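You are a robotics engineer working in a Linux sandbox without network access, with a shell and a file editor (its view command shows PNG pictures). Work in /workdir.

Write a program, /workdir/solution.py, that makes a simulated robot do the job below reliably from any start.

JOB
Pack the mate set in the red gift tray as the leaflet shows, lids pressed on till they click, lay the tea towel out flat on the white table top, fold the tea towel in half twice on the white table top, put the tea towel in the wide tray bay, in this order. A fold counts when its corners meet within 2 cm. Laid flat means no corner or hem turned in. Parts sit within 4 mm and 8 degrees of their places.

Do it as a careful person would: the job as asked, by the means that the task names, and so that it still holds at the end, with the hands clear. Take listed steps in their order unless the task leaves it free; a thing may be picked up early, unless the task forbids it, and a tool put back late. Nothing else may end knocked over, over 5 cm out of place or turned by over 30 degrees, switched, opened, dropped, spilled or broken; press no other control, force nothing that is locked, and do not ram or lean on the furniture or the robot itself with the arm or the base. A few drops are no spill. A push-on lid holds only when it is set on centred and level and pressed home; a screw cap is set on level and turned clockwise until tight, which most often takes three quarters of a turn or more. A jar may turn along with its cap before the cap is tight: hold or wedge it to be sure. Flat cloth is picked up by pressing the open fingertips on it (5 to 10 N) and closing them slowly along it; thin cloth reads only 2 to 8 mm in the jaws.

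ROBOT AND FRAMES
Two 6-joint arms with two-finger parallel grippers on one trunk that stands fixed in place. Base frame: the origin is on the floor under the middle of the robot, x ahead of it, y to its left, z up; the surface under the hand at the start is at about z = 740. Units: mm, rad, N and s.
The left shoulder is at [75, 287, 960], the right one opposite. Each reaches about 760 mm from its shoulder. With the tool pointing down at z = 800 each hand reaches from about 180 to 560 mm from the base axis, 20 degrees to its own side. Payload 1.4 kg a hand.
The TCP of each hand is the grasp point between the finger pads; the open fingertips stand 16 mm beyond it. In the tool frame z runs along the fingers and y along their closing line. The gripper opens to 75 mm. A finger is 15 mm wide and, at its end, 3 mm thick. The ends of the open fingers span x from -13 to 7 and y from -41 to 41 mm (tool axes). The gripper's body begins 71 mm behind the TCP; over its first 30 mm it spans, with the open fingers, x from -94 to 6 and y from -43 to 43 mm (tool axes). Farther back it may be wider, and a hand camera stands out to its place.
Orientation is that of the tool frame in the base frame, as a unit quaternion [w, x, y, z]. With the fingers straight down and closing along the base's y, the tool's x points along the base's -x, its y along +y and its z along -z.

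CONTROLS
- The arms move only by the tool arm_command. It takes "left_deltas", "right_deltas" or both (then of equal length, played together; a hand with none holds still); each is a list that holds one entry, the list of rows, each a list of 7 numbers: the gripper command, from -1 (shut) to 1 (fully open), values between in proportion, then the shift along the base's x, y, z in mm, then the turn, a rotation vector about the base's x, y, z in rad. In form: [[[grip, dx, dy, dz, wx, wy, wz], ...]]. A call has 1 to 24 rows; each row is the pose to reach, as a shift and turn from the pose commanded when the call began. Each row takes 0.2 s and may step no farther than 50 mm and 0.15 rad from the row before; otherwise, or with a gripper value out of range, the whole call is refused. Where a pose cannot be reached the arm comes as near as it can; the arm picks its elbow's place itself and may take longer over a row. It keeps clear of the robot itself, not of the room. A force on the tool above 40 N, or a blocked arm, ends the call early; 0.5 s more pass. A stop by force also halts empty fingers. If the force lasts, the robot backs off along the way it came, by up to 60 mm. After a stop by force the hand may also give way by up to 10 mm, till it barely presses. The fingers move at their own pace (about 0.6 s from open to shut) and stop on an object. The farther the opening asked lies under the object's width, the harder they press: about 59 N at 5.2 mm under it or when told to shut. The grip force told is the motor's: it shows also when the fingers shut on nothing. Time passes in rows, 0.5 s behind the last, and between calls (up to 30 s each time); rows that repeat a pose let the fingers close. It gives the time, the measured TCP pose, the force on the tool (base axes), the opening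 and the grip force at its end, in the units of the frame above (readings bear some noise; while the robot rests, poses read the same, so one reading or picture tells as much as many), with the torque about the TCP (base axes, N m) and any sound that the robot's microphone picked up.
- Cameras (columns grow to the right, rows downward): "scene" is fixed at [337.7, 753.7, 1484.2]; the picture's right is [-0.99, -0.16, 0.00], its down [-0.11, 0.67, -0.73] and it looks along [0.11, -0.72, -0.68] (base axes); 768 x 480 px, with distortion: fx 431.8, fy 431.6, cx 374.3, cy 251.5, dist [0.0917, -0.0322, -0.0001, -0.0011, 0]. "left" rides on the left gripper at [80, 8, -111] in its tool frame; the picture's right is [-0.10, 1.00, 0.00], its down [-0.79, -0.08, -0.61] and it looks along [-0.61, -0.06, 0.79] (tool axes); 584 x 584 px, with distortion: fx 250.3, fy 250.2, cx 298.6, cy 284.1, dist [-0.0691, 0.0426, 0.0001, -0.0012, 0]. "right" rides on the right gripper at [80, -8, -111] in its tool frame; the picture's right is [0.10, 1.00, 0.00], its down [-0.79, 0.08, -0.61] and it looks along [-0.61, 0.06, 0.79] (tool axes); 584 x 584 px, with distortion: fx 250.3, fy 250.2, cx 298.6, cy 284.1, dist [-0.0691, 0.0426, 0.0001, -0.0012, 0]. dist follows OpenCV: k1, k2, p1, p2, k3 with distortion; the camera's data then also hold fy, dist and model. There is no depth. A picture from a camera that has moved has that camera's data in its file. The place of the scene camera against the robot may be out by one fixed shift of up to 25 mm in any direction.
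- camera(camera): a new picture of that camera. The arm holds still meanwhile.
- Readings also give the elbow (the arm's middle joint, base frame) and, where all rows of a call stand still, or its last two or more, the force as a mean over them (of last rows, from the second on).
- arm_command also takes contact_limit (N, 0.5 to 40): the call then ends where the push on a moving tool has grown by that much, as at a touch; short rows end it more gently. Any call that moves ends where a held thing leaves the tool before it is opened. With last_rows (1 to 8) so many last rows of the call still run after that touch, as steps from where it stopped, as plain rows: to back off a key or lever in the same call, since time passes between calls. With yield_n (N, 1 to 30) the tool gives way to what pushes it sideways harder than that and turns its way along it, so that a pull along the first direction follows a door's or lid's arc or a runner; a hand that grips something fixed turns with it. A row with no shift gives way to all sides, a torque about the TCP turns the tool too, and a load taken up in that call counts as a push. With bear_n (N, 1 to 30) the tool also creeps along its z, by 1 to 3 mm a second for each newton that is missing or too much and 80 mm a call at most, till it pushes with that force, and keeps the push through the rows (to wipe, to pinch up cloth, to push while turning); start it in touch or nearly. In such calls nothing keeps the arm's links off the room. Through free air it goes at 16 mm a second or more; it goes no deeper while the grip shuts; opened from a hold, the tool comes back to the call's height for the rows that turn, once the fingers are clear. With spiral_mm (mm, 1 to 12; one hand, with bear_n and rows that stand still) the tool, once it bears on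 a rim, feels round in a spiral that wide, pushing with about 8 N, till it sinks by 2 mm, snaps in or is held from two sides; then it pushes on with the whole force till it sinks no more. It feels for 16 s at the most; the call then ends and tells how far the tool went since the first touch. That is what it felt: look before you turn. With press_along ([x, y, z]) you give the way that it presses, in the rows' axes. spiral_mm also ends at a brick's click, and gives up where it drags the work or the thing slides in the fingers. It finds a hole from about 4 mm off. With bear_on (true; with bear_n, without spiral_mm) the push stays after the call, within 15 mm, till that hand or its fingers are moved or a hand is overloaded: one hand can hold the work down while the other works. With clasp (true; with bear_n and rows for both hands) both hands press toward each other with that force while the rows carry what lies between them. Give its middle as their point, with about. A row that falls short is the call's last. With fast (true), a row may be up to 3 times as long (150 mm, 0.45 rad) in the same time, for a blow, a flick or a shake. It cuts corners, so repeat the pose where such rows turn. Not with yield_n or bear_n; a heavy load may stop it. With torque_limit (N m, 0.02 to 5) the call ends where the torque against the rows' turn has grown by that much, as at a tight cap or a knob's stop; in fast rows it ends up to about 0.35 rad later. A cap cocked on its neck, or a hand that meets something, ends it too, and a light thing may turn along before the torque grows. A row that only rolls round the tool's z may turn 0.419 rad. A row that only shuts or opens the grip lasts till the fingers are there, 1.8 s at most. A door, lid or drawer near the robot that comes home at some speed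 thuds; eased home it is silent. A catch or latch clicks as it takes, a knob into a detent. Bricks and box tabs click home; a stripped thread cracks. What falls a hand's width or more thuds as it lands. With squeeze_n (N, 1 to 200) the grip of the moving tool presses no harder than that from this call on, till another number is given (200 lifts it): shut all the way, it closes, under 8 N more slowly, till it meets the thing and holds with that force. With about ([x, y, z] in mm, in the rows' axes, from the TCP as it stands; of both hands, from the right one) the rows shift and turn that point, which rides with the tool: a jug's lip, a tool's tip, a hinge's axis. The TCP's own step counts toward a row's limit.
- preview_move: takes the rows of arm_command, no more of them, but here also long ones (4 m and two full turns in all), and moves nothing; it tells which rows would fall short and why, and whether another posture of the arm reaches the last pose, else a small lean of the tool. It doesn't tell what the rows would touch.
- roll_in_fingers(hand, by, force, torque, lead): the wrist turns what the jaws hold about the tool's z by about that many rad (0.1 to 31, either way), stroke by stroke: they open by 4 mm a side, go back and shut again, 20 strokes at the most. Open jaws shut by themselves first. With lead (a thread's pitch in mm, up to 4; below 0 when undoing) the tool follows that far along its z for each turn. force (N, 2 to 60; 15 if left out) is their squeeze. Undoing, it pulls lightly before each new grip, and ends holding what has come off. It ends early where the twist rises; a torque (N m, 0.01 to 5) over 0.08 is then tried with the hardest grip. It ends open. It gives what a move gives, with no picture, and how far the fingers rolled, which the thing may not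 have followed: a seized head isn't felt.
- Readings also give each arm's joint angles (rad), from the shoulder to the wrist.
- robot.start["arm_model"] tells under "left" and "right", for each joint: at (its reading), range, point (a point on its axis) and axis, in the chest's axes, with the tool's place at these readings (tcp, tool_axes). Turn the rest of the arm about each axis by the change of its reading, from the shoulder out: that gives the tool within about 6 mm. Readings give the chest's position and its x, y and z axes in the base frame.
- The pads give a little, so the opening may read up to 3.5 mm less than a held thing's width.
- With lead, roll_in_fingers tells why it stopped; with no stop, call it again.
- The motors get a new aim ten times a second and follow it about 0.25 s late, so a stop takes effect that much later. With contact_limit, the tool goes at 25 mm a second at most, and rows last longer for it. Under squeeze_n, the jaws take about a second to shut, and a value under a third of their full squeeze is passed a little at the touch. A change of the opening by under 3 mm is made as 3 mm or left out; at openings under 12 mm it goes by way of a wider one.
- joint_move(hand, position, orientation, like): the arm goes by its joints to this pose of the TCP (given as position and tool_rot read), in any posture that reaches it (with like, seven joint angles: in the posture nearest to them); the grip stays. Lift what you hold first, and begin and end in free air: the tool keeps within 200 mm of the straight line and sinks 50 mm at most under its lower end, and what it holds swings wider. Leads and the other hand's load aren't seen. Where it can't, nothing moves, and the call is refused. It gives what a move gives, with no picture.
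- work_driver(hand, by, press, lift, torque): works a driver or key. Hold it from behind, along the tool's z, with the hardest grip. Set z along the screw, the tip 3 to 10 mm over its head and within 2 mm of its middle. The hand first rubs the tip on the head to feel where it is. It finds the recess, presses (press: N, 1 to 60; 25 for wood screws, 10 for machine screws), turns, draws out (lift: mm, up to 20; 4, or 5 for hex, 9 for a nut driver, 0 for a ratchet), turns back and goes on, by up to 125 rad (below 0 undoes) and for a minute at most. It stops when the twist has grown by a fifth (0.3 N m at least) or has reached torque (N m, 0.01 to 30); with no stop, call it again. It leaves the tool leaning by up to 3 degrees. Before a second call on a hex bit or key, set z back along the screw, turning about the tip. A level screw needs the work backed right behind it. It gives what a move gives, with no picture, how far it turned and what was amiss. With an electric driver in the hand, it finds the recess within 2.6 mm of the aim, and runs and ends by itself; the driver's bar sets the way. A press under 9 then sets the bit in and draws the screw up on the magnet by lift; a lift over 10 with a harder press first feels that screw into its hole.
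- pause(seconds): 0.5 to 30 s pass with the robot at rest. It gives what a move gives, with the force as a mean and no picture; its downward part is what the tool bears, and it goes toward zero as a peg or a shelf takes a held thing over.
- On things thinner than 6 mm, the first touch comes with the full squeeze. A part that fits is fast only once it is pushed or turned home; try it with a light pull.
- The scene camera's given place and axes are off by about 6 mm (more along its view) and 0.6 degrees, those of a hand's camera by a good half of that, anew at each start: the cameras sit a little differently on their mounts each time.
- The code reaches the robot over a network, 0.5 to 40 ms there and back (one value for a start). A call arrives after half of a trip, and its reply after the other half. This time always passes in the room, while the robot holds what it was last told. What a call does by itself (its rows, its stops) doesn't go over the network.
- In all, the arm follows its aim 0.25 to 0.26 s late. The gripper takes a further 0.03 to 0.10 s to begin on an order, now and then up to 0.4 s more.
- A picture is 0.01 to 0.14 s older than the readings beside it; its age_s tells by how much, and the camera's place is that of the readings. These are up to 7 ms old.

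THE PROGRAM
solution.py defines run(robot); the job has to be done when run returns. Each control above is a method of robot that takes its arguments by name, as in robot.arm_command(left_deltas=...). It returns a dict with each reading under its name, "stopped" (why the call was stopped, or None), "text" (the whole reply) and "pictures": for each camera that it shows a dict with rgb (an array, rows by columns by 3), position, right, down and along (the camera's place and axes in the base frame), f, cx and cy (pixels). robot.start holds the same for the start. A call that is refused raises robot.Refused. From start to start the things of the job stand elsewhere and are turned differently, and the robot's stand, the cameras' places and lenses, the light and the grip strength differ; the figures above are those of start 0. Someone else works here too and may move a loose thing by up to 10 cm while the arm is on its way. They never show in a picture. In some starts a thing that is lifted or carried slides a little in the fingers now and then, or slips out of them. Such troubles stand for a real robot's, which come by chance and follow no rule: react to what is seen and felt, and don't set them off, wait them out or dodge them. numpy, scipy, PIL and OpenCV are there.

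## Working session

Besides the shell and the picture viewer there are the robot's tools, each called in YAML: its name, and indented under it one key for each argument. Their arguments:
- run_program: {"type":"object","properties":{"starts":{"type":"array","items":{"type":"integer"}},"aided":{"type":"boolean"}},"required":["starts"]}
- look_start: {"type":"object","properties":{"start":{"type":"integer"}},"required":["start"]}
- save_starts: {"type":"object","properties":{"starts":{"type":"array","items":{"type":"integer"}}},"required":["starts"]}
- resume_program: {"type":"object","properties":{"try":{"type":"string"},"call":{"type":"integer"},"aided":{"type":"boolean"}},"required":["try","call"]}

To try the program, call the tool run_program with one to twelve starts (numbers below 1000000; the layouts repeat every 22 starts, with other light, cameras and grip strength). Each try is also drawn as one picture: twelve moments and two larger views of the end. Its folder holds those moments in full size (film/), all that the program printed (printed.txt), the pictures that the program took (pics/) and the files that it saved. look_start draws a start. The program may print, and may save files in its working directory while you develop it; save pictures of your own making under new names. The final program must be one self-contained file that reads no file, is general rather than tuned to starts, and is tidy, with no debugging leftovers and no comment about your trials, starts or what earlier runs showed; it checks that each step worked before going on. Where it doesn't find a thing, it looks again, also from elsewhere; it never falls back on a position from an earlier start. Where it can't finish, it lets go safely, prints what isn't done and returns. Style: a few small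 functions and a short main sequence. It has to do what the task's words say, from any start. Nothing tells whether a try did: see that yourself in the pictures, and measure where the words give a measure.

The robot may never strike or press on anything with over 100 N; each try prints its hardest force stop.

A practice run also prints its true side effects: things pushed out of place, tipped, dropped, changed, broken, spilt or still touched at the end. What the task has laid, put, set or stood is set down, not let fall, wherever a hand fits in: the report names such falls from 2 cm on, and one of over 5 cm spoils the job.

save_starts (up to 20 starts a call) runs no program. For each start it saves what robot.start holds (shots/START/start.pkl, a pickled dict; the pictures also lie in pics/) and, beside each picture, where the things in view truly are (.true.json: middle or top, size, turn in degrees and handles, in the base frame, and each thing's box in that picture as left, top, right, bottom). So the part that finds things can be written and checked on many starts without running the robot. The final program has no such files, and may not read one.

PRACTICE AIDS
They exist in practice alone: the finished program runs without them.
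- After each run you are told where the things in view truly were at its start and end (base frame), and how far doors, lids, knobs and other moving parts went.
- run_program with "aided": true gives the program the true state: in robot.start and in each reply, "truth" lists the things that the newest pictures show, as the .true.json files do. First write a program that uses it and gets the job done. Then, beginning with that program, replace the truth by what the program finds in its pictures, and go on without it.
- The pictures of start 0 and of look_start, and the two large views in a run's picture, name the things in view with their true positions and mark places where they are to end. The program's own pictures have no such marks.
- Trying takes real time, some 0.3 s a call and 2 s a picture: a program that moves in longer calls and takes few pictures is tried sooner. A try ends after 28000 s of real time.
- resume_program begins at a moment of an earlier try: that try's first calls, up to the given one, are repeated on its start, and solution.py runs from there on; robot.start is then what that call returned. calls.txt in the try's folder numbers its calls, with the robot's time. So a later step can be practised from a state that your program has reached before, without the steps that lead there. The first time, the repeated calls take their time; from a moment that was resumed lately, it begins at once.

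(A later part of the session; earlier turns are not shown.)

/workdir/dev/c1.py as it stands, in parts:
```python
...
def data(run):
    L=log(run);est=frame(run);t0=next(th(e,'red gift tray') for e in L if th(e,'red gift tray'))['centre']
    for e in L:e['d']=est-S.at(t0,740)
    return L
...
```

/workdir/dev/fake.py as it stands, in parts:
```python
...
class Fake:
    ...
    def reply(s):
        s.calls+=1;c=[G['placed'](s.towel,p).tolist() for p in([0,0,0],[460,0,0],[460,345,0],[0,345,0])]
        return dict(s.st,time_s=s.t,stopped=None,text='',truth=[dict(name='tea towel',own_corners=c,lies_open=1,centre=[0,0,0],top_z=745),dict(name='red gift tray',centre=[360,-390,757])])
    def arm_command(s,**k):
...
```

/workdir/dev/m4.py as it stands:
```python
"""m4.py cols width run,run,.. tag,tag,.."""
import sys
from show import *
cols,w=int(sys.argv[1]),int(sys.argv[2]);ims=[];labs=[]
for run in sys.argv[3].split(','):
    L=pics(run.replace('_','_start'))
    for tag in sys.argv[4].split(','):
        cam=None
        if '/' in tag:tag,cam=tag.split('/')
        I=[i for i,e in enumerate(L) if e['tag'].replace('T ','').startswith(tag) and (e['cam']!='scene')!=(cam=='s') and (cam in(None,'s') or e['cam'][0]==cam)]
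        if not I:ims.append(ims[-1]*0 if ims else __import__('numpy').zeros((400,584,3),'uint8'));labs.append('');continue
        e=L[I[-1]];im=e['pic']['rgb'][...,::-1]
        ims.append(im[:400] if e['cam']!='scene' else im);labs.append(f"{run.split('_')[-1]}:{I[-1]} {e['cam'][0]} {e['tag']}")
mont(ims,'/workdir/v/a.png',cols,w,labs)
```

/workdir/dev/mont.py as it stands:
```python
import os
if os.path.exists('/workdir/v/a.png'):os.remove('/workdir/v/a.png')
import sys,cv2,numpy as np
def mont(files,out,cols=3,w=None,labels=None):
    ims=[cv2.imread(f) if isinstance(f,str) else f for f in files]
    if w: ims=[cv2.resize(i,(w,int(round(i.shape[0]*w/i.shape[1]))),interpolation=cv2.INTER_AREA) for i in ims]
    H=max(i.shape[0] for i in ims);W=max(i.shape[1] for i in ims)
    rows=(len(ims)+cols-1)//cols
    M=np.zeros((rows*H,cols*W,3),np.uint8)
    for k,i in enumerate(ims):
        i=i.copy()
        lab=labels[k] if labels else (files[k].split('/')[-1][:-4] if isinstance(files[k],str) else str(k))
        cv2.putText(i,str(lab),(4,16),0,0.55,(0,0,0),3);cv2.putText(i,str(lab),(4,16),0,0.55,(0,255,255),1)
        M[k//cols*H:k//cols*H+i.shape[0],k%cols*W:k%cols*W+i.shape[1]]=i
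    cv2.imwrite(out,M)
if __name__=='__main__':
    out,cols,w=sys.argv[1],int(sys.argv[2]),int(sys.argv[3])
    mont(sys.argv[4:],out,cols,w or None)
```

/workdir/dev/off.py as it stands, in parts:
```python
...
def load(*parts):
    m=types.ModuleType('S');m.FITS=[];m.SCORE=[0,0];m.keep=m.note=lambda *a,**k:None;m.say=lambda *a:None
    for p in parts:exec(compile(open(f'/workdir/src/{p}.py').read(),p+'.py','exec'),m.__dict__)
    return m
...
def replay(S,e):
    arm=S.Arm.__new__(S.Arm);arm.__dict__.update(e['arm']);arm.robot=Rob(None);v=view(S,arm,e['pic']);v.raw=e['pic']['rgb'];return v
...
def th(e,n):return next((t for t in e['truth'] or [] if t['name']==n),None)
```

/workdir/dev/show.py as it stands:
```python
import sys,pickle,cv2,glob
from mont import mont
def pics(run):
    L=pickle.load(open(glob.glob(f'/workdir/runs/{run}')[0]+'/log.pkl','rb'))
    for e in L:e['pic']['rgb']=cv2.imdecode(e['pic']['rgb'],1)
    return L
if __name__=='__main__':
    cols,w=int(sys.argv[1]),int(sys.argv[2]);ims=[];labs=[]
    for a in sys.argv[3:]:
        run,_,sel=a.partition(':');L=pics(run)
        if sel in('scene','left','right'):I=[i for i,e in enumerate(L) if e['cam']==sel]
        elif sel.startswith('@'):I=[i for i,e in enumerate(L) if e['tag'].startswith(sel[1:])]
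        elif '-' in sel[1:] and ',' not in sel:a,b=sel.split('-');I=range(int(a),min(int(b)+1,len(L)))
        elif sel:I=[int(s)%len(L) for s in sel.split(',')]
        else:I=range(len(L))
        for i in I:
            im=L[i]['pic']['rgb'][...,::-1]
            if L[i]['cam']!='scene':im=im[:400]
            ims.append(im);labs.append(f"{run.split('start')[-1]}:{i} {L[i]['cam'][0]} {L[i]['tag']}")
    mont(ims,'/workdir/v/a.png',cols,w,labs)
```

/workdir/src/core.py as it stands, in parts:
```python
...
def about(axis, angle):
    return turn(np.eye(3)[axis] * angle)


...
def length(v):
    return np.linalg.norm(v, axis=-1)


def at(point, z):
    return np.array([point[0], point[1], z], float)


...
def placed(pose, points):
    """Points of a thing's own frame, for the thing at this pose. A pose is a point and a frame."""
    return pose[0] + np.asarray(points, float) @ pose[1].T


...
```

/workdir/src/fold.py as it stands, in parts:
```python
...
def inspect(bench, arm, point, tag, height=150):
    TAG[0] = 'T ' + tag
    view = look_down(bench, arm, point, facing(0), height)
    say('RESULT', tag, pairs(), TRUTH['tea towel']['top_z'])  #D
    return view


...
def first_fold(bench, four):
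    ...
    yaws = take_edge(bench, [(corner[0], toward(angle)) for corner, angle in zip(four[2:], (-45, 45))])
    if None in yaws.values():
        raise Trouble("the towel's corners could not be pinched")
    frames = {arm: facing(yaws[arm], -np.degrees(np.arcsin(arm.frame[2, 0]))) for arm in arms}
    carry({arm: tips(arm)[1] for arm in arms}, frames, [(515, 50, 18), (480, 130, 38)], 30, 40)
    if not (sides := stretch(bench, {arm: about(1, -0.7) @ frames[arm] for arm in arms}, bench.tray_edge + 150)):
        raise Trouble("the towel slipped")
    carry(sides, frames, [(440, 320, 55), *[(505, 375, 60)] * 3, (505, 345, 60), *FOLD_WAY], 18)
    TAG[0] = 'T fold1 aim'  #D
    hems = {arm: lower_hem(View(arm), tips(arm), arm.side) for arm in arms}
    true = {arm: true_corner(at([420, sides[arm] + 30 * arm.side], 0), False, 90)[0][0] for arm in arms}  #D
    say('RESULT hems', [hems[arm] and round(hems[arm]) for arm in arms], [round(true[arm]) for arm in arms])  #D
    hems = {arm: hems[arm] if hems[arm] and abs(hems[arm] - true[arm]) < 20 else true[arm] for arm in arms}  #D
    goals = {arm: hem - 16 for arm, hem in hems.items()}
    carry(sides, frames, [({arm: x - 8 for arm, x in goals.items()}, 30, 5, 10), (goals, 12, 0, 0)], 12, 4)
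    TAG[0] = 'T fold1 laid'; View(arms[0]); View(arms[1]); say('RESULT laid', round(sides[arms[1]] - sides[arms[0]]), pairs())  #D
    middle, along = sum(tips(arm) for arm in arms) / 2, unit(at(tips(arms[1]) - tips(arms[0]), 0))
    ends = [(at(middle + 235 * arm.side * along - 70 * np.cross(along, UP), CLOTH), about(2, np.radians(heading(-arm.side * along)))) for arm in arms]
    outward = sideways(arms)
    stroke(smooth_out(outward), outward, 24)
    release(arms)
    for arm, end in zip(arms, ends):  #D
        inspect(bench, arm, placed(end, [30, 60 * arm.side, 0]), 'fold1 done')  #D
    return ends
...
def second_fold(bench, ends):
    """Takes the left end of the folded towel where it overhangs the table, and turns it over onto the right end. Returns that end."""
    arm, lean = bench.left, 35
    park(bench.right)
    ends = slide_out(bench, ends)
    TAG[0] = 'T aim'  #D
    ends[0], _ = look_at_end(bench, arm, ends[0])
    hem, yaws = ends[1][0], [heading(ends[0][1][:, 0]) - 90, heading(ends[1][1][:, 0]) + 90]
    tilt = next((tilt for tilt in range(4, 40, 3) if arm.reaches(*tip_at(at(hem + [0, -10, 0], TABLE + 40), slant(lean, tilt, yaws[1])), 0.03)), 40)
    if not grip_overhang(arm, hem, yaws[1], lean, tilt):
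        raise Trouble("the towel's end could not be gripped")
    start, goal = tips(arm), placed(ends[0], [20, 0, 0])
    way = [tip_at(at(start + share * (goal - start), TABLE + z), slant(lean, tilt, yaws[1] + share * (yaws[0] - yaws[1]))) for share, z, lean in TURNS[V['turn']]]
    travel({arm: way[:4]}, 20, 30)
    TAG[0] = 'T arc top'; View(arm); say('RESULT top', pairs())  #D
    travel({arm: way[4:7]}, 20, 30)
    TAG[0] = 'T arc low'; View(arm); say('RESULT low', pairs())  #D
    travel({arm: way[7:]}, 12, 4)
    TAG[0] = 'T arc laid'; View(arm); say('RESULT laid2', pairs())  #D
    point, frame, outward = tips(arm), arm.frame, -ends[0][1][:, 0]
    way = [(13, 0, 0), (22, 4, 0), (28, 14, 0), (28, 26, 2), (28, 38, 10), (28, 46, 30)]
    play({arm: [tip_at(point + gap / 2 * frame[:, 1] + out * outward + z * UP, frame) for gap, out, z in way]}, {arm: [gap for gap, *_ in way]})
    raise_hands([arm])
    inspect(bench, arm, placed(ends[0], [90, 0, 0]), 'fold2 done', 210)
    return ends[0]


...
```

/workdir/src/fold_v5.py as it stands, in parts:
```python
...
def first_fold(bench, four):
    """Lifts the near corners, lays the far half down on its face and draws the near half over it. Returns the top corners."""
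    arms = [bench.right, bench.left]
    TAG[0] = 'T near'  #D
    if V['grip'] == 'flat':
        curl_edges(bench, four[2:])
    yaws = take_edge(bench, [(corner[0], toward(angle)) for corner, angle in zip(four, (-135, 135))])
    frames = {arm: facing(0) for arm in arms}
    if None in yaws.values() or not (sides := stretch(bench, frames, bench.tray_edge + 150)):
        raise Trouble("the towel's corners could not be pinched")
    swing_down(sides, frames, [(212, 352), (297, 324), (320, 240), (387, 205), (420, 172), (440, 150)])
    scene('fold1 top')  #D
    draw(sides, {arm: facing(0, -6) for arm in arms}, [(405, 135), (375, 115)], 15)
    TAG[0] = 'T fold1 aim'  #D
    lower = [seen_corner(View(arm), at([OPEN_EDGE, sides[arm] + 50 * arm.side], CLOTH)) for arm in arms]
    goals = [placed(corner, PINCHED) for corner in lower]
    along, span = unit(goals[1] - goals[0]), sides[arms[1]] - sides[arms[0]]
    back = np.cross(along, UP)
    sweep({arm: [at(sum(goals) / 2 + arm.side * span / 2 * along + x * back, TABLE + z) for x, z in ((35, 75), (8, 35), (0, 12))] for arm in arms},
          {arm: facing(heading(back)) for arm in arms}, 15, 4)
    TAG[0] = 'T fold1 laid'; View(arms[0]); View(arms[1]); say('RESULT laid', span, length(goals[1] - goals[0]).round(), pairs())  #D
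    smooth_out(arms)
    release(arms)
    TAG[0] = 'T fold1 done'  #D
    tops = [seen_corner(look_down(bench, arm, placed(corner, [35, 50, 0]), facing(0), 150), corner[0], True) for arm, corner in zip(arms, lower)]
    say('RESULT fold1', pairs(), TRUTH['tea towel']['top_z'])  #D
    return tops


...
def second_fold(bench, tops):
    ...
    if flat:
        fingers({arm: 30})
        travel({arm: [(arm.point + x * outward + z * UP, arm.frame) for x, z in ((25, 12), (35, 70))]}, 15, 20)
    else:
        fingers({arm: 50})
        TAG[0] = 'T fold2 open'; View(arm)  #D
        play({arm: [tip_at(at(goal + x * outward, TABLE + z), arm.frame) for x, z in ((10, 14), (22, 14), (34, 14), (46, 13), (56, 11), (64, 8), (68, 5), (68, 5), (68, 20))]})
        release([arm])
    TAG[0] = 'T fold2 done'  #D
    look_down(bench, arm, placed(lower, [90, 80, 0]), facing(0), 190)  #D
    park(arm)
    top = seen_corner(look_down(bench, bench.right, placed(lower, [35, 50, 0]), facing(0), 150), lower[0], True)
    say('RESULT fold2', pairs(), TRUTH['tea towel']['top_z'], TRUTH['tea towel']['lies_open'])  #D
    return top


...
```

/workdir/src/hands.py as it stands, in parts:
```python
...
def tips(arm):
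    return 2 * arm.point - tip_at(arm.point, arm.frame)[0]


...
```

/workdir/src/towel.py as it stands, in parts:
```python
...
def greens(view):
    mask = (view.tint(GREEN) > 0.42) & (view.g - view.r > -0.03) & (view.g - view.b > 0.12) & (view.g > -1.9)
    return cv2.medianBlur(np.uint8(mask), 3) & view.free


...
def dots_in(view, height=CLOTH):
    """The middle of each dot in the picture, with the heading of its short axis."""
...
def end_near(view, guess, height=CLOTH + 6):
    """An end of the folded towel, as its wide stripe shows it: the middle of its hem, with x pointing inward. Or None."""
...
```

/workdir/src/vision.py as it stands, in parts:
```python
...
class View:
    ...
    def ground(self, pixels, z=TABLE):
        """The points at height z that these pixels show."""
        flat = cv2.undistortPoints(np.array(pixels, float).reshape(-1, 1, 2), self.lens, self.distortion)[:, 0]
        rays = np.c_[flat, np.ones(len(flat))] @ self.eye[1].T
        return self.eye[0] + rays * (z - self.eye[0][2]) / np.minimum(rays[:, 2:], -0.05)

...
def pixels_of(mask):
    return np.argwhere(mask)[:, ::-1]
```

View /workdir/v/a.png

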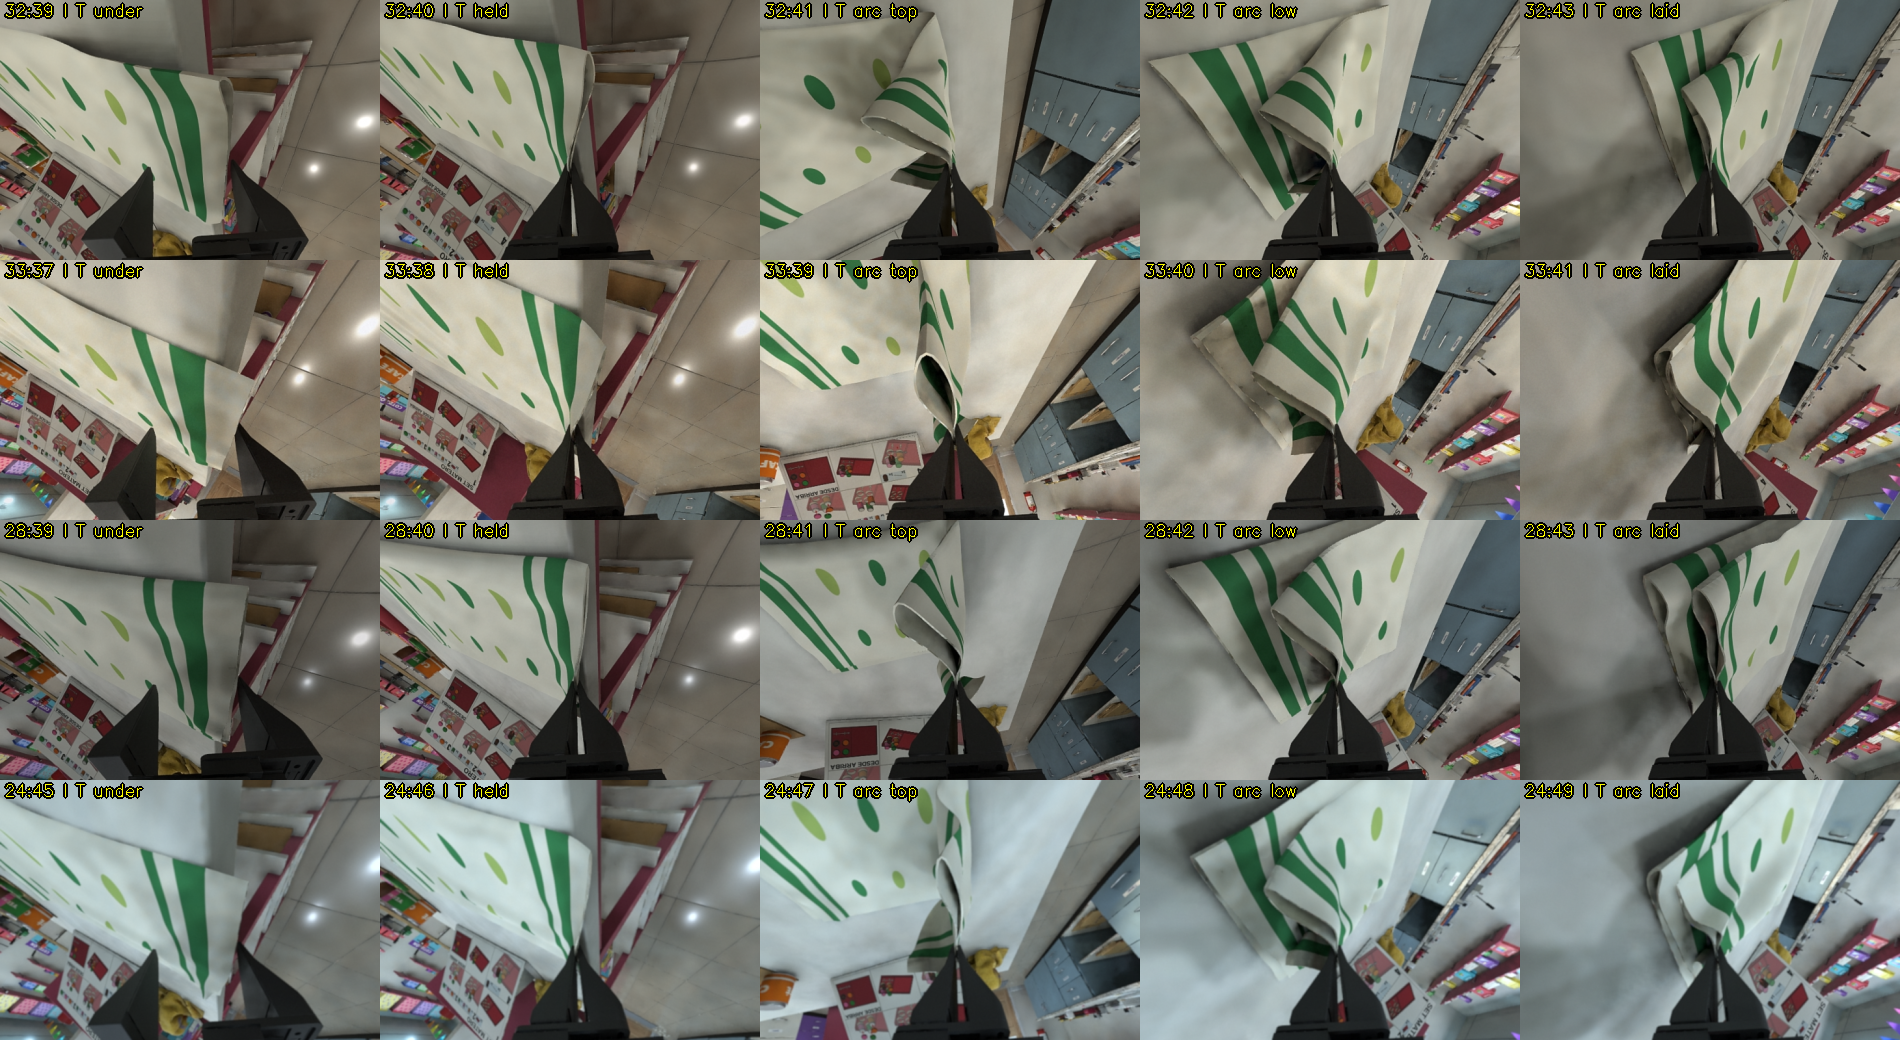

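```bash
cd /workdir/dev; cat off.py; cat > q1.py <<'E'
from c1 import *
S=load('core','vision','tray','towel','hands')
np.set_printoptions(precision=0,suppress=True,linewidth=200)
for s in (24,28,29,30,31,32,33,34,35):
    L=data(f'048_start{s}');g=lambda t:[e for e in L if e['tag']==t][-1]
    C=lambda e:np.array(th(e,'tea towel')['own_corners'])+e['d']
    out=[]
    e=g('T aim');v=replay(S,e);c=C(e);r=c[np.argsort(c[:,1])[:2]];l=np.argsort(c[:,1])[2:]
    end=S.end_near(v,(S.at(r.mean(0)-[86,0,0],742),S.about(2,np.pi/2)));out.append(('aim',(S.placed(end,[0,-86,0])-r.mean(0))[:2]))
    e=g('T slide');v=replay(S,e);c=C(e)
    e2=S.end_near(v,(S.at(c[l].mean(0)-[86,0,0],742),S.about(2,-np.pi/2)));out.append(('left',(S.placed(e2,[0,86,0])-c[l].mean(0))[:2]))
    for t in('T held','T arc laid'):
        e=g(t);v=replay(S,e);out.append((t[2:],(C(e)[l].mean(0)-S.tips(v.arm))))
    out.append(('done',(C(g('T fold2 done'))[l].mean(0)-C(e)[l].mean(0))[:2]))
    print(s,'ABC'[s%3],*[f'{a} {b}' for a,b in out])
E
python3 q1.py
```

```text
"""offline harness: load src parts, rebuild Views from logs"""
import sys,pickle,cv2,glob,types,numpy as np
from mont import mont
np.set_printoptions(precision=1,suppress=True,linewidth=200)
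def load(*parts):
    m=types.ModuleType('S');m.FITS=[];m.SCORE=[0,0];m.keep=m.note=lambda *a,**k:None;m.say=lambda *a:None
    for p in parts:exec(compile(open(f'/workdir/src/{p}.py').read(),p+'.py','exec'),m.__dict__)
    return m
class Rob:
    def __init__(s,start):s.start=start;s.pic=None
    def camera(s,camera):return dict(pictures={camera:s.pic})
def start(n):return pickle.load(open(f'/workdir/shots/{n}/start.pkl','rb'))
def view(S,arm,pic):
    arm.robot.pic=pic;return S.View(arm)
def log(run):
    L=pickle.load(open(glob.glob(f'/workdir/runs/{run}')[0]+'/log.pkl','rb'))
    for e in L:
        if e['pic']['rgb'].ndim<3:e['pic']['rgb']=cv2.imdecode(e['pic']['rgb'],1)
    return L
def replay(S,e):
    arm=S.Arm.__new__(S.Arm);arm.__dict__.update(e['arm']);arm.robot=Rob(None);v=view(S,arm,e['pic']);v.raw=e['pic']['rgb'];return v
def canvas(v,sc=2,gamma=.75):
    im=getattr(v,'raw',v.rgb*190);im=(np.clip(im/255.,0,1)**gamma*255).astype(np.uint8)
    return cv2.resize(im[...,::-1],None,fx=sc,fy=sc,interpolation=cv2.INTER_CUBIC)
def dots(im,uv,sc=2,col=(0,255,255),r=1):
    for u in (np.reshape(uv,(-1,2))+.5)*sc-.5:
        if abs(u).max()<5000:cv2.circle(im,(int(u[0]*16),int(u[1]*16)),int(16*r),col,-1,cv2.LINE_AA,4)
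    return im
def drawfit(S,v,pose,sc=2,im=None,k=-1):
    im=canvas(v,sc) if im is None else im;found,hit=S.FITS[k];i=0
    for w,P,px,n in found:
        h=hit[i:i+len(P)];i+=len(P)
        if w is v:uv=v.project(S.placed(pose,P));dots(im,uv[h],sc,(0,255,0));dots(im,uv[~h],sc,(255,0,255))
    return im
def crop(im,uv,r,sc=2):
    u,w=(np.array(uv)*sc).astype(int);r=int(r*sc);return cv2.getRectSubPix(im,(2*r,2*r),(float(u),float(w)))
def th(e,n):return next((t for t in e['truth'] or [] if t['name']==n),None)
24 A aim [-1. 13.] left [-9. 19.] held [ 92.   3. -14.] arc laid [ 36. -13. -17.] done [0. 2.]
28 B aim [-7.  4.] left [-17.   3.] held [100.  18.  -9.] arc laid [ 94.  -5. -15.] done [0. 0.]
29 C aim [-12.   7.] left [-21.  10.] held [103.  15.  -0.] arc laid [ 91. -13.  -4.] done [-0. -2.]
30 A aim [-10.   6.] left [-17.   9.] held [102.   4.  -2.] arc laid [ 72. -25. -15.] done [-0.  0.]
31 B aim [-3.  0.] left [-4.  5.] held [91. 18. -7.] arc laid [ 87.  -9. -13.] done [0. 1.]
32 C aim [-13.   4.] left [-17.   6.] held [102.   8.  -1.] arc laid [ 77. -12. -13.] done [0. 0.]
33 A aim [-4. 13.] left [-9. 11.] held [ 89.  22. -12.] arc laid [ 52. -24. -17.] done [ 1. -0.]
34 B aim [-12.   7.] left [-17.   6.] held [103.   4.   6.] arc laid [ 93. -23. -10.] done [4. 2.]
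35 C aim [-11.   5.] left [-20.   4.] held [105.  14.   1.] arc laid [ 98. -22.  -2.] done [ 0. -0.]
```

```bash
cd /workdir; grep -n '"""' src/fold_v*.py src/hands_old.py src/prim.py | cut -c1-190 | sort -u -t'"' -k4 | head -60; grep -n -i 'mid' src/x*.py | cut -c1-160 | head
```

```text
src/hands_old.py:47:    """A close picture of a place on the table, from a hand that stands much as it will when it grips there."""
src/fold_v3.py:57:    """A corner's pose after a close look at the dots round a spot of the towel."""
src/hands_old.py:37:    """A picture from this pose of the open hand, without the packed half of the tray."""
src/fold_v2.py:39:    """A spot of the towel, after a close look at the dots round it."""
src/hands_old.py:19:    """A steep frame with level fingertips, near this yaw, in which the hand can pinch at the point."""
src/prim.py:4:    """Fingers that close across the jaws' plane and lean to the robot's right by `lean` degrees."""
src/fold_v4.py:78:    """Grips all layers of a short edge. Returns how far from the edge the fingertips hold them."""
src/prim.py:26:    """Grips all layers of an edge that overhangs the table, one finger coming from below."""
src/hands_old.py:178:    """Lets the towel hang from both hands and draws it down onto the table, toward the robot."""
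src/hands_old.py:188:    """Lifts and lays the towel until it lies flat. Returns its corners."""
src/fold_v3.py:133:    """Lifts the folded towel by its crease and draws it down into the bay."""
src/fold_v4.py:137:    """Lifts the folded towel by its open end and draws it down into the bay."""
src/fold_v6.py:24:    """Lifts the near corners, lays the far half down on its face and draws the near half over it. Returns the lower corners."""
src/fold_v4.py:28:    """Lifts the near corners, lays the far half down on its face and draws the near half over it. Returns the top corners."""
src/fold_v2.py:46:    """Lifts the pinched towel and draws it down doubled."""
src/fold_v3.py:91:    """Lifts the strip by both ends of its middle line, turns it and draws it down doubled. Returns its top corner."""
src/hands_old.py:162:    """Lifts the towel and draws the hands apart until it is taut. Returns the y of each hand, or None after a slip."""
src/fold_v3.py:76:    """Lifts the towel by the middles of its short edges and draws it down doubled, aslant. Returns its near right corner."""
src/fold_v2.py:61:    """Lifts the towel by the middles of its short edges and draws it down doubled, aslant."""
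src/prim.py:16:    """Moves and turns the cloth that the open fingertips press on."""
src/hands_old.py:107:    """Near right, near left, far right and far left corner, if the towel lies flat in front of the robot; else None."""
src/hands_old.py:73:    """Opens the fingers just over the table and draws them up out of the cloth."""
src/fold_v4.py:17:    """Pinches and smooths the short edges near the far corners. Turned over, they stand up there and let a finger under."""
src/hands_old.py:137:    """Pinches the corner, or else the outermost stripes, at one end. Returns the yaw for holding it, or None."""
src/fold_v6.py:54:    """Pins the layers with one finger and pushes their edges up against it with the other."""
src/fold_v3.py:15:    """Poses of the hands at both ends of a crease. They lean along it by their tilts, and about it as reach demands."""
src/fold_v2.py:12:    """Poses of the hands at both ends of a crease. They lean apart, and about the crease as far as reach demands."""
src/hands_old.py:53:    """Presses the open fingertips on the cloth, closes them along it and lifts a little. Tells whether they hold it."""
src/fold_v4.py:58:    """Slides one finger under an edge and grips it. Tells whether that worked."""
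src/fold_v3.py:111:    """Slides one finger under the crease of the folded towel and grips it. Tells whether that worked."""
src/fold_v2.py:23:    """Takes a crease along a way of (middle, yaw)."""
src/hands_old.py:29:    """Takes the fingertips along these points; the hands lean away from the given frames only as reach demands."""
src/fold_v6.py:65:    """Takes the left end of the strip and lays it on the right end. Returns the lower corner."""
src/fold_v4.py:95:    """Takes the left end of the strip and lays it on the right end. Returns the top corner."""
src/hands_old.py:6:    """The hand's pose with its fingertips at this point."""
src/fold_v3.py:64:    """The open corner of the folded towel whose long edge heads this way. `hand` tells to which side the short edge goes."""
src/hands_old.py:92:    """The open corners and the green points of the towel, from three pictures of the left hand."""
src/fold_v2.py:6:    """The pose of a corner, turned so that its long edge points at the other corner."""
src/fold_v2.py:29:    """The way up into the hang, and the way down onto the table with the crease leading. A size below 0 leads away."""
src/hands_old.py:120:    """Where the right and the left hand are to take the towel: at the ends of what is most likely a long edge."""
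src/x10.py:36:        pinch({R: (p, f)}, 52, push); say('MID2', d, lean, push, p, R.opening); TAG[0] = 'T pinched'; View(R)
src/x10.py:55:    say('MID3', kind, R.opening, R.grip); TAG[0] = 'T pinched'; View(R); say('RESULT pinched', corners() - corners().mean(0))
src/x11.py:11:    pinch({R: (p, f)}, gap, push); TAG[0] = 'T pinched'; View(R); say('MID2', gap, push, lean, p, R.opening, (corners() - before)[:, :2].tolist())
src/x11.py:24:    say('MID3', R.opening, R.grip); View(R); say('RESULT pinched', rel())
src/x11.py:35:        pinch({R: (p, f)}, gap, push); View(R); say('MID2', gap, push, R.opening, (corners() - before)[:, :2].tolist())
src/x13.py:10:    yaw = wrap(heading(pose[1][:, 1]), 180); mid = placed(pose, [230, 86, 0]); span = 122
src/x13.py:11:    high = crease_poses([L, R], span + 60, 24, mid + 130 * UP, yaw)
src/x13.py:13:    spots = {a: (mid + a.side * span / 2 * toward(yaw), facing(yaw, -a.side * 24)) for a in (R, L)}
src/x13.py:14:    ok = pinch(spots, gap, push); TAG[0] = 'T pinched'; View(R); View(L); say('MID2', gap, push, mid, yaw, R.opening, L.opening, (corners() - befo
src/x13.py:26:    say('MID3', R.opening, R.grip); View(R); say('RESULT pinched', rel())
```

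```bash
cd /workdir/dev; python3 m4.py 6 320 048_24,048_28,048_29,048_31,048_32,048_33 "fold1 aim/r,fold1 laid/r,fold1 done/r,fold1 aim/l,fold1 laid/l,fold1 done/l"; cat > q2.py <<'E'
from c1 import *
S=load('core','vision','tray','towel','hands')
np.set_printoptions(precision=0,suppress=True,linewidth=200)
for s in (24,28,29,30,31,32,33,34,35):
  L=data(f'048_start{s}')
  for cam,side in(('right',-1),('left',1)):
    g=lambda t:[e for e in L if e['tag']==t and e['cam']==cam][-1]
    C=lambda e:np.array(th(e,'tea towel')['own_corners'])+e['d']
    e=g('T fold1 aim');v=replay(S,e);c=C(e);two=np.argsort(-side*c[:,1])[:2];low,top=two[np.argsort(c[two,2])]
    tip=S.tips(v.arm);P=v.ground(S.pixels_of(S.greens(v)),742)-tip
    P=P[(np.abs(P[:,0]-30)<90)&(np.abs(P[:,1]*side-24)<26)];hx=np.percentile(P[:,0],99);Q=P[P[:,0]>hx-25];hy=np.percentile(Q[:,1]*side,97)+18.6
    lower=tip[:2]+[hx,hy*side]
    e=g('T fold1 laid');v=replay(S,e);tip=S.tips(v.arm);out=[]
    for h in(746,752):
        D=np.array([m for m,_ in S.dots_in(v,h)]).reshape(-1,3);want=tip+[-32,-72*side,0]
        out.append(D[S.length((D-want)[:,:2]).argmin()][:2]+[48,101.5*side] if len(D) else np.full(2,np.nan))
    f=C(g('T fold1 done'))
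    print(s,cam[0],'lower err',lower-c[low,:2],'top-tip',out[0]-tip[:2],'top err',out[0]-f[top,:2],'est',out[0]-lower,out[1]-lower,'true',(f[top]-f[low])[:2],'lower moved',(f[low]-c[low])[:2])
E
python3 q2.py
```

```text
24 r lower err [3. 1.] top-tip [ 10. -48.] top err [-10.  -6.] est [-6.  7.] [-11.   3.] true [ 5. 15.] lower moved [2. 0.]
24 l lower err [-14.   5.] top-tip [20. 27.] top err [-5. 28.] est [6. 6.] [ 1. 10.] true [ -7. -15.] lower moved [ 4. -2.]
28 r lower err [-3.  6.] top-tip [  4. -48.] top err [-10. -29.] est [-13. -11.] [-18. -15.] true [-13.  -1.] lower moved [ 6. 26.]
28 l lower err [-18.   1.] top-tip [20. 35.] top err [ -4. -35.] est [3. 1.] [-0.  4.] true [-10.  -1.] lower moved [-1. 37.]
29 r lower err [10.  7.] top-tip [  9. -45.] top err [ -5. -15.] est [ -8. -18.] [-18. -24.] true [ 2. -8.] lower moved [ 5. 12.]
29 l lower err [-29.   3.] top-tip [19. 50.] top err [-35. -17.] est [ 35. -10.] [31. -6.] true [ 39. -11.] lower moved [ 2. 21.]
30 r lower err [-5.  4.] top-tip [ 12. -46.] top err [ -8. -19.] est [-5. -6.] [-10. -10.] true [-3. -3.] lower moved [ 1. 20.]
30 l lower err [-16.   4.] top-tip [16. 46.] top err [-22. -21.] est [2. 1.] [-2.  4.] true [-2. -6.] lower moved [10. 32.]
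31 r lower err [16.  6.] top-tip [  7. -50.] top err [ -6. -24.] est [ -9. -20.] [-17. -26.] true [-2. -9.] lower moved [15. 19.]
31 l lower err [-11.   1.] top-tip [23. 47.] top err [  5. -25.] est [10. -5.] [ 5. -1.] true [-11.  -9.] lower moved [ 4. 30.]
32 r lower err [-6.  2.] top-tip [ 19. -44.] top err [ 2. -2.] est [ 2. -0.] [-1. -4.] true [-3. -2.] lower moved [-3.  6.]
32 l lower err [-24.   4.] top-tip [12. 39.] top err [-24.   6.] est [23. 15.] [19. 19.] true [ 8. -5.] lower moved [15. 18.]
33 r lower err [-2.  7.] top-tip [ 10. -47.] top err [-12. -15.] est [-4.  3.] [-10.  -2.] true [ 5. 11.] lower moved [ 2. 13.]
33 l lower err [-11.   2.] top-tip [10. 48.] top err [-10. -22.] est [-3.  6.] [-7.  9.] true [-7.  9.] lower moved [ 3. 21.]
34 r lower err [-1.  1.] top-tip [ 13. -46.] top err [-9. -0.] est [-3. -3.] [-8. -7.] true [-1. -1.] lower moved [ 6. -1.]
34 l lower err [-17.   4.] top-tip [12. 30.] top err [-13.  20.] est [-1.  7.] [-5. 12.] true [-7. -5.] lower moved [ 2. -4.]
35 r lower err [-3.  1.] top-tip [ 12. -47.] top err [ -7. -26.] est [-4. -1.] [-9. -5.] true [0. 0.] lower moved [ 0. 26.]
35 l lower err [-16.  -1.] top-tip [14. 50.] top err [-23. -25.] est [-2. 11.] [-6. 15.] true [-2. -1.] lower moved [ 7. 37.]
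```

View /workdir/v/a.png

```text
The path /workdir/v/a.png does not exist. Please provide a valid path.
```

```bash
cd /workdir/dev; python3 m4.py 6 320 048_24,048_28,048_29,048_31,048_32,048_33 "fold1 aim/r,fold1 laid/r,fold1 done/r,fold1 aim/l,fold1 laid/l,fold1 done/l"; sed -n '/RESULT hems/,/T slide/p' ../runs/048_start28/log.txt | cut -c1-150
```

```text
RESULT hems [457, 426] [461, 445]
  t204.2 r461 r n8 [441.3  27.  769.5] e [-1.4 -1.9 -1. ] [-0.2  0.2 -0.1] F [-4.  -3.   0.4] op 2.7  
  t204.2 r461 l n8 [415.3 416.2 768.8] e [-1.3 -2.1 -0.5] [-0.5 -0.2 -0.1] F [-3.2 -0.3  1.1] op 1.8  
PIC 31 right T fold1 laid [[423, 410, 753], [444, -1, 743], [456, -27, 741], [435, 442, 741]] 0.51 769.0
PIC 32 left T fold1 laid [[423, 410, 753], [444, -1, 743], [456, -27, 741], [435, 442, 741]] 0.51 769.0
RESULT laid 389 03:[-12,-32,12] 12:[-12,26,2] 32:[-21,469,0] max 469
  t205.7 r467 r n4 [439.7  25.2 759.5] e [-1.1  0.3  2. ] [-0.   0.1 -0. ] F [-2.8 -2.2  4.6] op 2.7  
  t205.7 r467 l n4 [414.  414.3 758.8] e [-0.1 -0.9 -3. ] [-0.3  0.1 -0.2] F [-0.7  0.3  3.8] op 1.8  
  t207.5 r473 r n6 [439.9  -2.8 761.5] e [1.2 8.6 0.3] [ 1.6 -0.6  0.1] F [1.9 3.3 1.8] op 56.3  
  t207.5 r473 l n6 [414.  442.3 755.8] e [ 0.1 -8.8  1.1] [-1.4  0.6 -0.3] F [-2.  -3.1  3.5] op 56.2  
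  t208.8 r477 r n4 [441.1   5.8 761.8] e [1.6 0.7 1.4] [ 0.  -0.3 -0.1] F [-1.3  0.  -0.6] op 56.2  
  t208.8 r477 l n4 [414.1 433.5 756.9] e [3.6 4.6 2.5] [ 0.8 -0.6  0.2] F [-1.7 -1.3 -0.9] op 56.3  
  t209.9 r478 r n3 [442.7   6.5 795.5] e [-1.4 -2.  -1.3] [-0.   0.1  0.1] F [-0.9 -0.1 -1.1] op 56.2  
  t209.9 r478 l n3 [417.7 438.2 794.8] e [ 2.1  0.5 -1.3] [-0.1  0.2 -0. ] F [-0.2 -0.7 -1.6] op 56.3  
  t211.2 r479 r n4 [439.8  13.2 787.5] e [ 1.9 -0.9  0.6] [-0.3 -0.1 -0.4] F [1.1 0.2 0.7] op 24.2  
  t211.2 r479 l n4 [414.  426.3 786.8] e [-0.   2.5  2.1] [ 0.8 -0.5 -0. ] F [0.2 0.5 0.1] op 24.3  
  t212.2 r480 r n2 [439.8  13.2 787.5] e [-0.   0.9 -0.3] [-0.3 -0.1  0.1] F [ 0.2  0.  -0.2] op 24.2  
  t212.2 r480 l n2 [414.  426.3 786.8] e [-3.3 -1.6 -1.6] [-0.2  0.8 -0. ] F [-2.1 -0.7 -0.2] op 24.3  
  t213.1 r481 r n2 [439.8  13.2 787.5] e [ 0.9 -0.4 -0.8] [-0.2 -0.1 -0.2] F [ 2.2  1.7 -0.7] op 24.2  
  t213.1 r481 l n2 [414.  426.3 786.8] e [2.3 1.7 0. ] [ 0.2 -0.2 -0. ] F [-0.1 -0.7 -0.5] op 24.3  
  t214.4 r484 r n4 [440.7  12.8 759.5] e [-1.9 -0.4  2.1] [ 0.5  0.4 -0. ] F [-0.7 -0.4  5.2] op 24.2  
  t214.4 r484 l n4 [416.3 428.  758.8] e [-2.4 -1.6 -2.8] [-0.6  0.1  0.1] F [-0.6 -0.4  2.2] op 24.3  
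  t216.1 r490 r n6 [440.8  -8.2 761.6] e [-1.8  9.1  0.3] [1.9 0.  0.1] F [1.8 3.1 1.3] op 65.9  
  t216.1 r490 l n6 [416.3 449.  756.1] e [ -2.2 -14.6   1.7] [-2.9  0.1 -0.5] F [-2.1 -4.   4. ] op 66.2  
  t217.5 r494 r n4 [439.    0.9 761.9] e [2.5 2.4 3.9] [ 0.7 -0.7  0. ] F [ 2.3  1.3 -0.1] op 65.8  
  t217.5 r494 l n4 [414.1 434.4 757.8] e [ 0.5 -0.8  1.3] [-0.2 -0.2  0.1] F [-0.9 -0.7 -1.2] op 66.4  
  t218.8 r498 r n4 [441.4   3.2 765.8] e [ 0.1 -0.1  0. ] [-0. -0.  0.] F [ 2.3  2.4 -0.7] op 65.8  
  t218.8 r498 l n4 [414.6 433.6 759.1] e [0.1 0.  0.1] [ 0.  0. -0.] F [ 1.2 -0.9 -0.8] op 66.4  
  t220.9 r501 r n8 [441.5   3.1 895.8] e [-0.9 -2.4 -0.6] [-0.1  0.1 -0. ] F [ 0.  -0.1 -0.5] op 65.8  
  t220.9 r501 l n8 [414.7 433.6 889.2] e [-3.6 -1.4 -0.1] [ 0.  -0.  -0.1] F [-0.7  0.  -1.3] op 66.6  
  t222.3 r502 r n4 [465.6  14.6 892. ] e [-0.3 -0.4  0.2] [ 0.1  0.3 -0.4] F [-5.5 -2.8 -1.4] op 74.9  
PIC 33 right T fold1 done [[425, 479, 744], [445, 2, 745], [458, 3, 741], [435, 480, 741]] 0.52 755.0
RESULT fold1 done 03:[-10,-1,3] 12:[-13,-1,4] 32:[-23,477,0] max 478 755.0
  t223.4 r504 l n3 [433.4 423.3 892. ] e [ 0.2 -0.3  0.9] [-0.4 -0.2 -0.2] F [-3.4 -1.  -1. ] op 75.0  
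PIC 34 left T fold1 done [[425, 479, 744], [445, 2, 745], [458, 3, 741], [435, 480, 741]] 0.52 755.0
RESULT fold1 done 03:[-10,-1,3] 12:[-13,-1,4] 32:[-23,477,0] max 478 755.0
  t226.8 r508 r n14 [ 330. -500.  990.] e [-0.2  1.9  2.1] [ 0.3 -0.4  0.3] F [-1.9  1.7 -1.4] op 74.9  
  t228.1 r509 l n4 [372.8 428.6 962. ] e [ 3.6 -0.3 -2.1] [0.2 0.5 0.1] F [1.5 0.2 0.6] op 75.0  
PIC 35 left T slide [[425, 479, 744], [445, 2, 745], [458, 3, 741], [435, 480, 741]] 0.52 755.0
```

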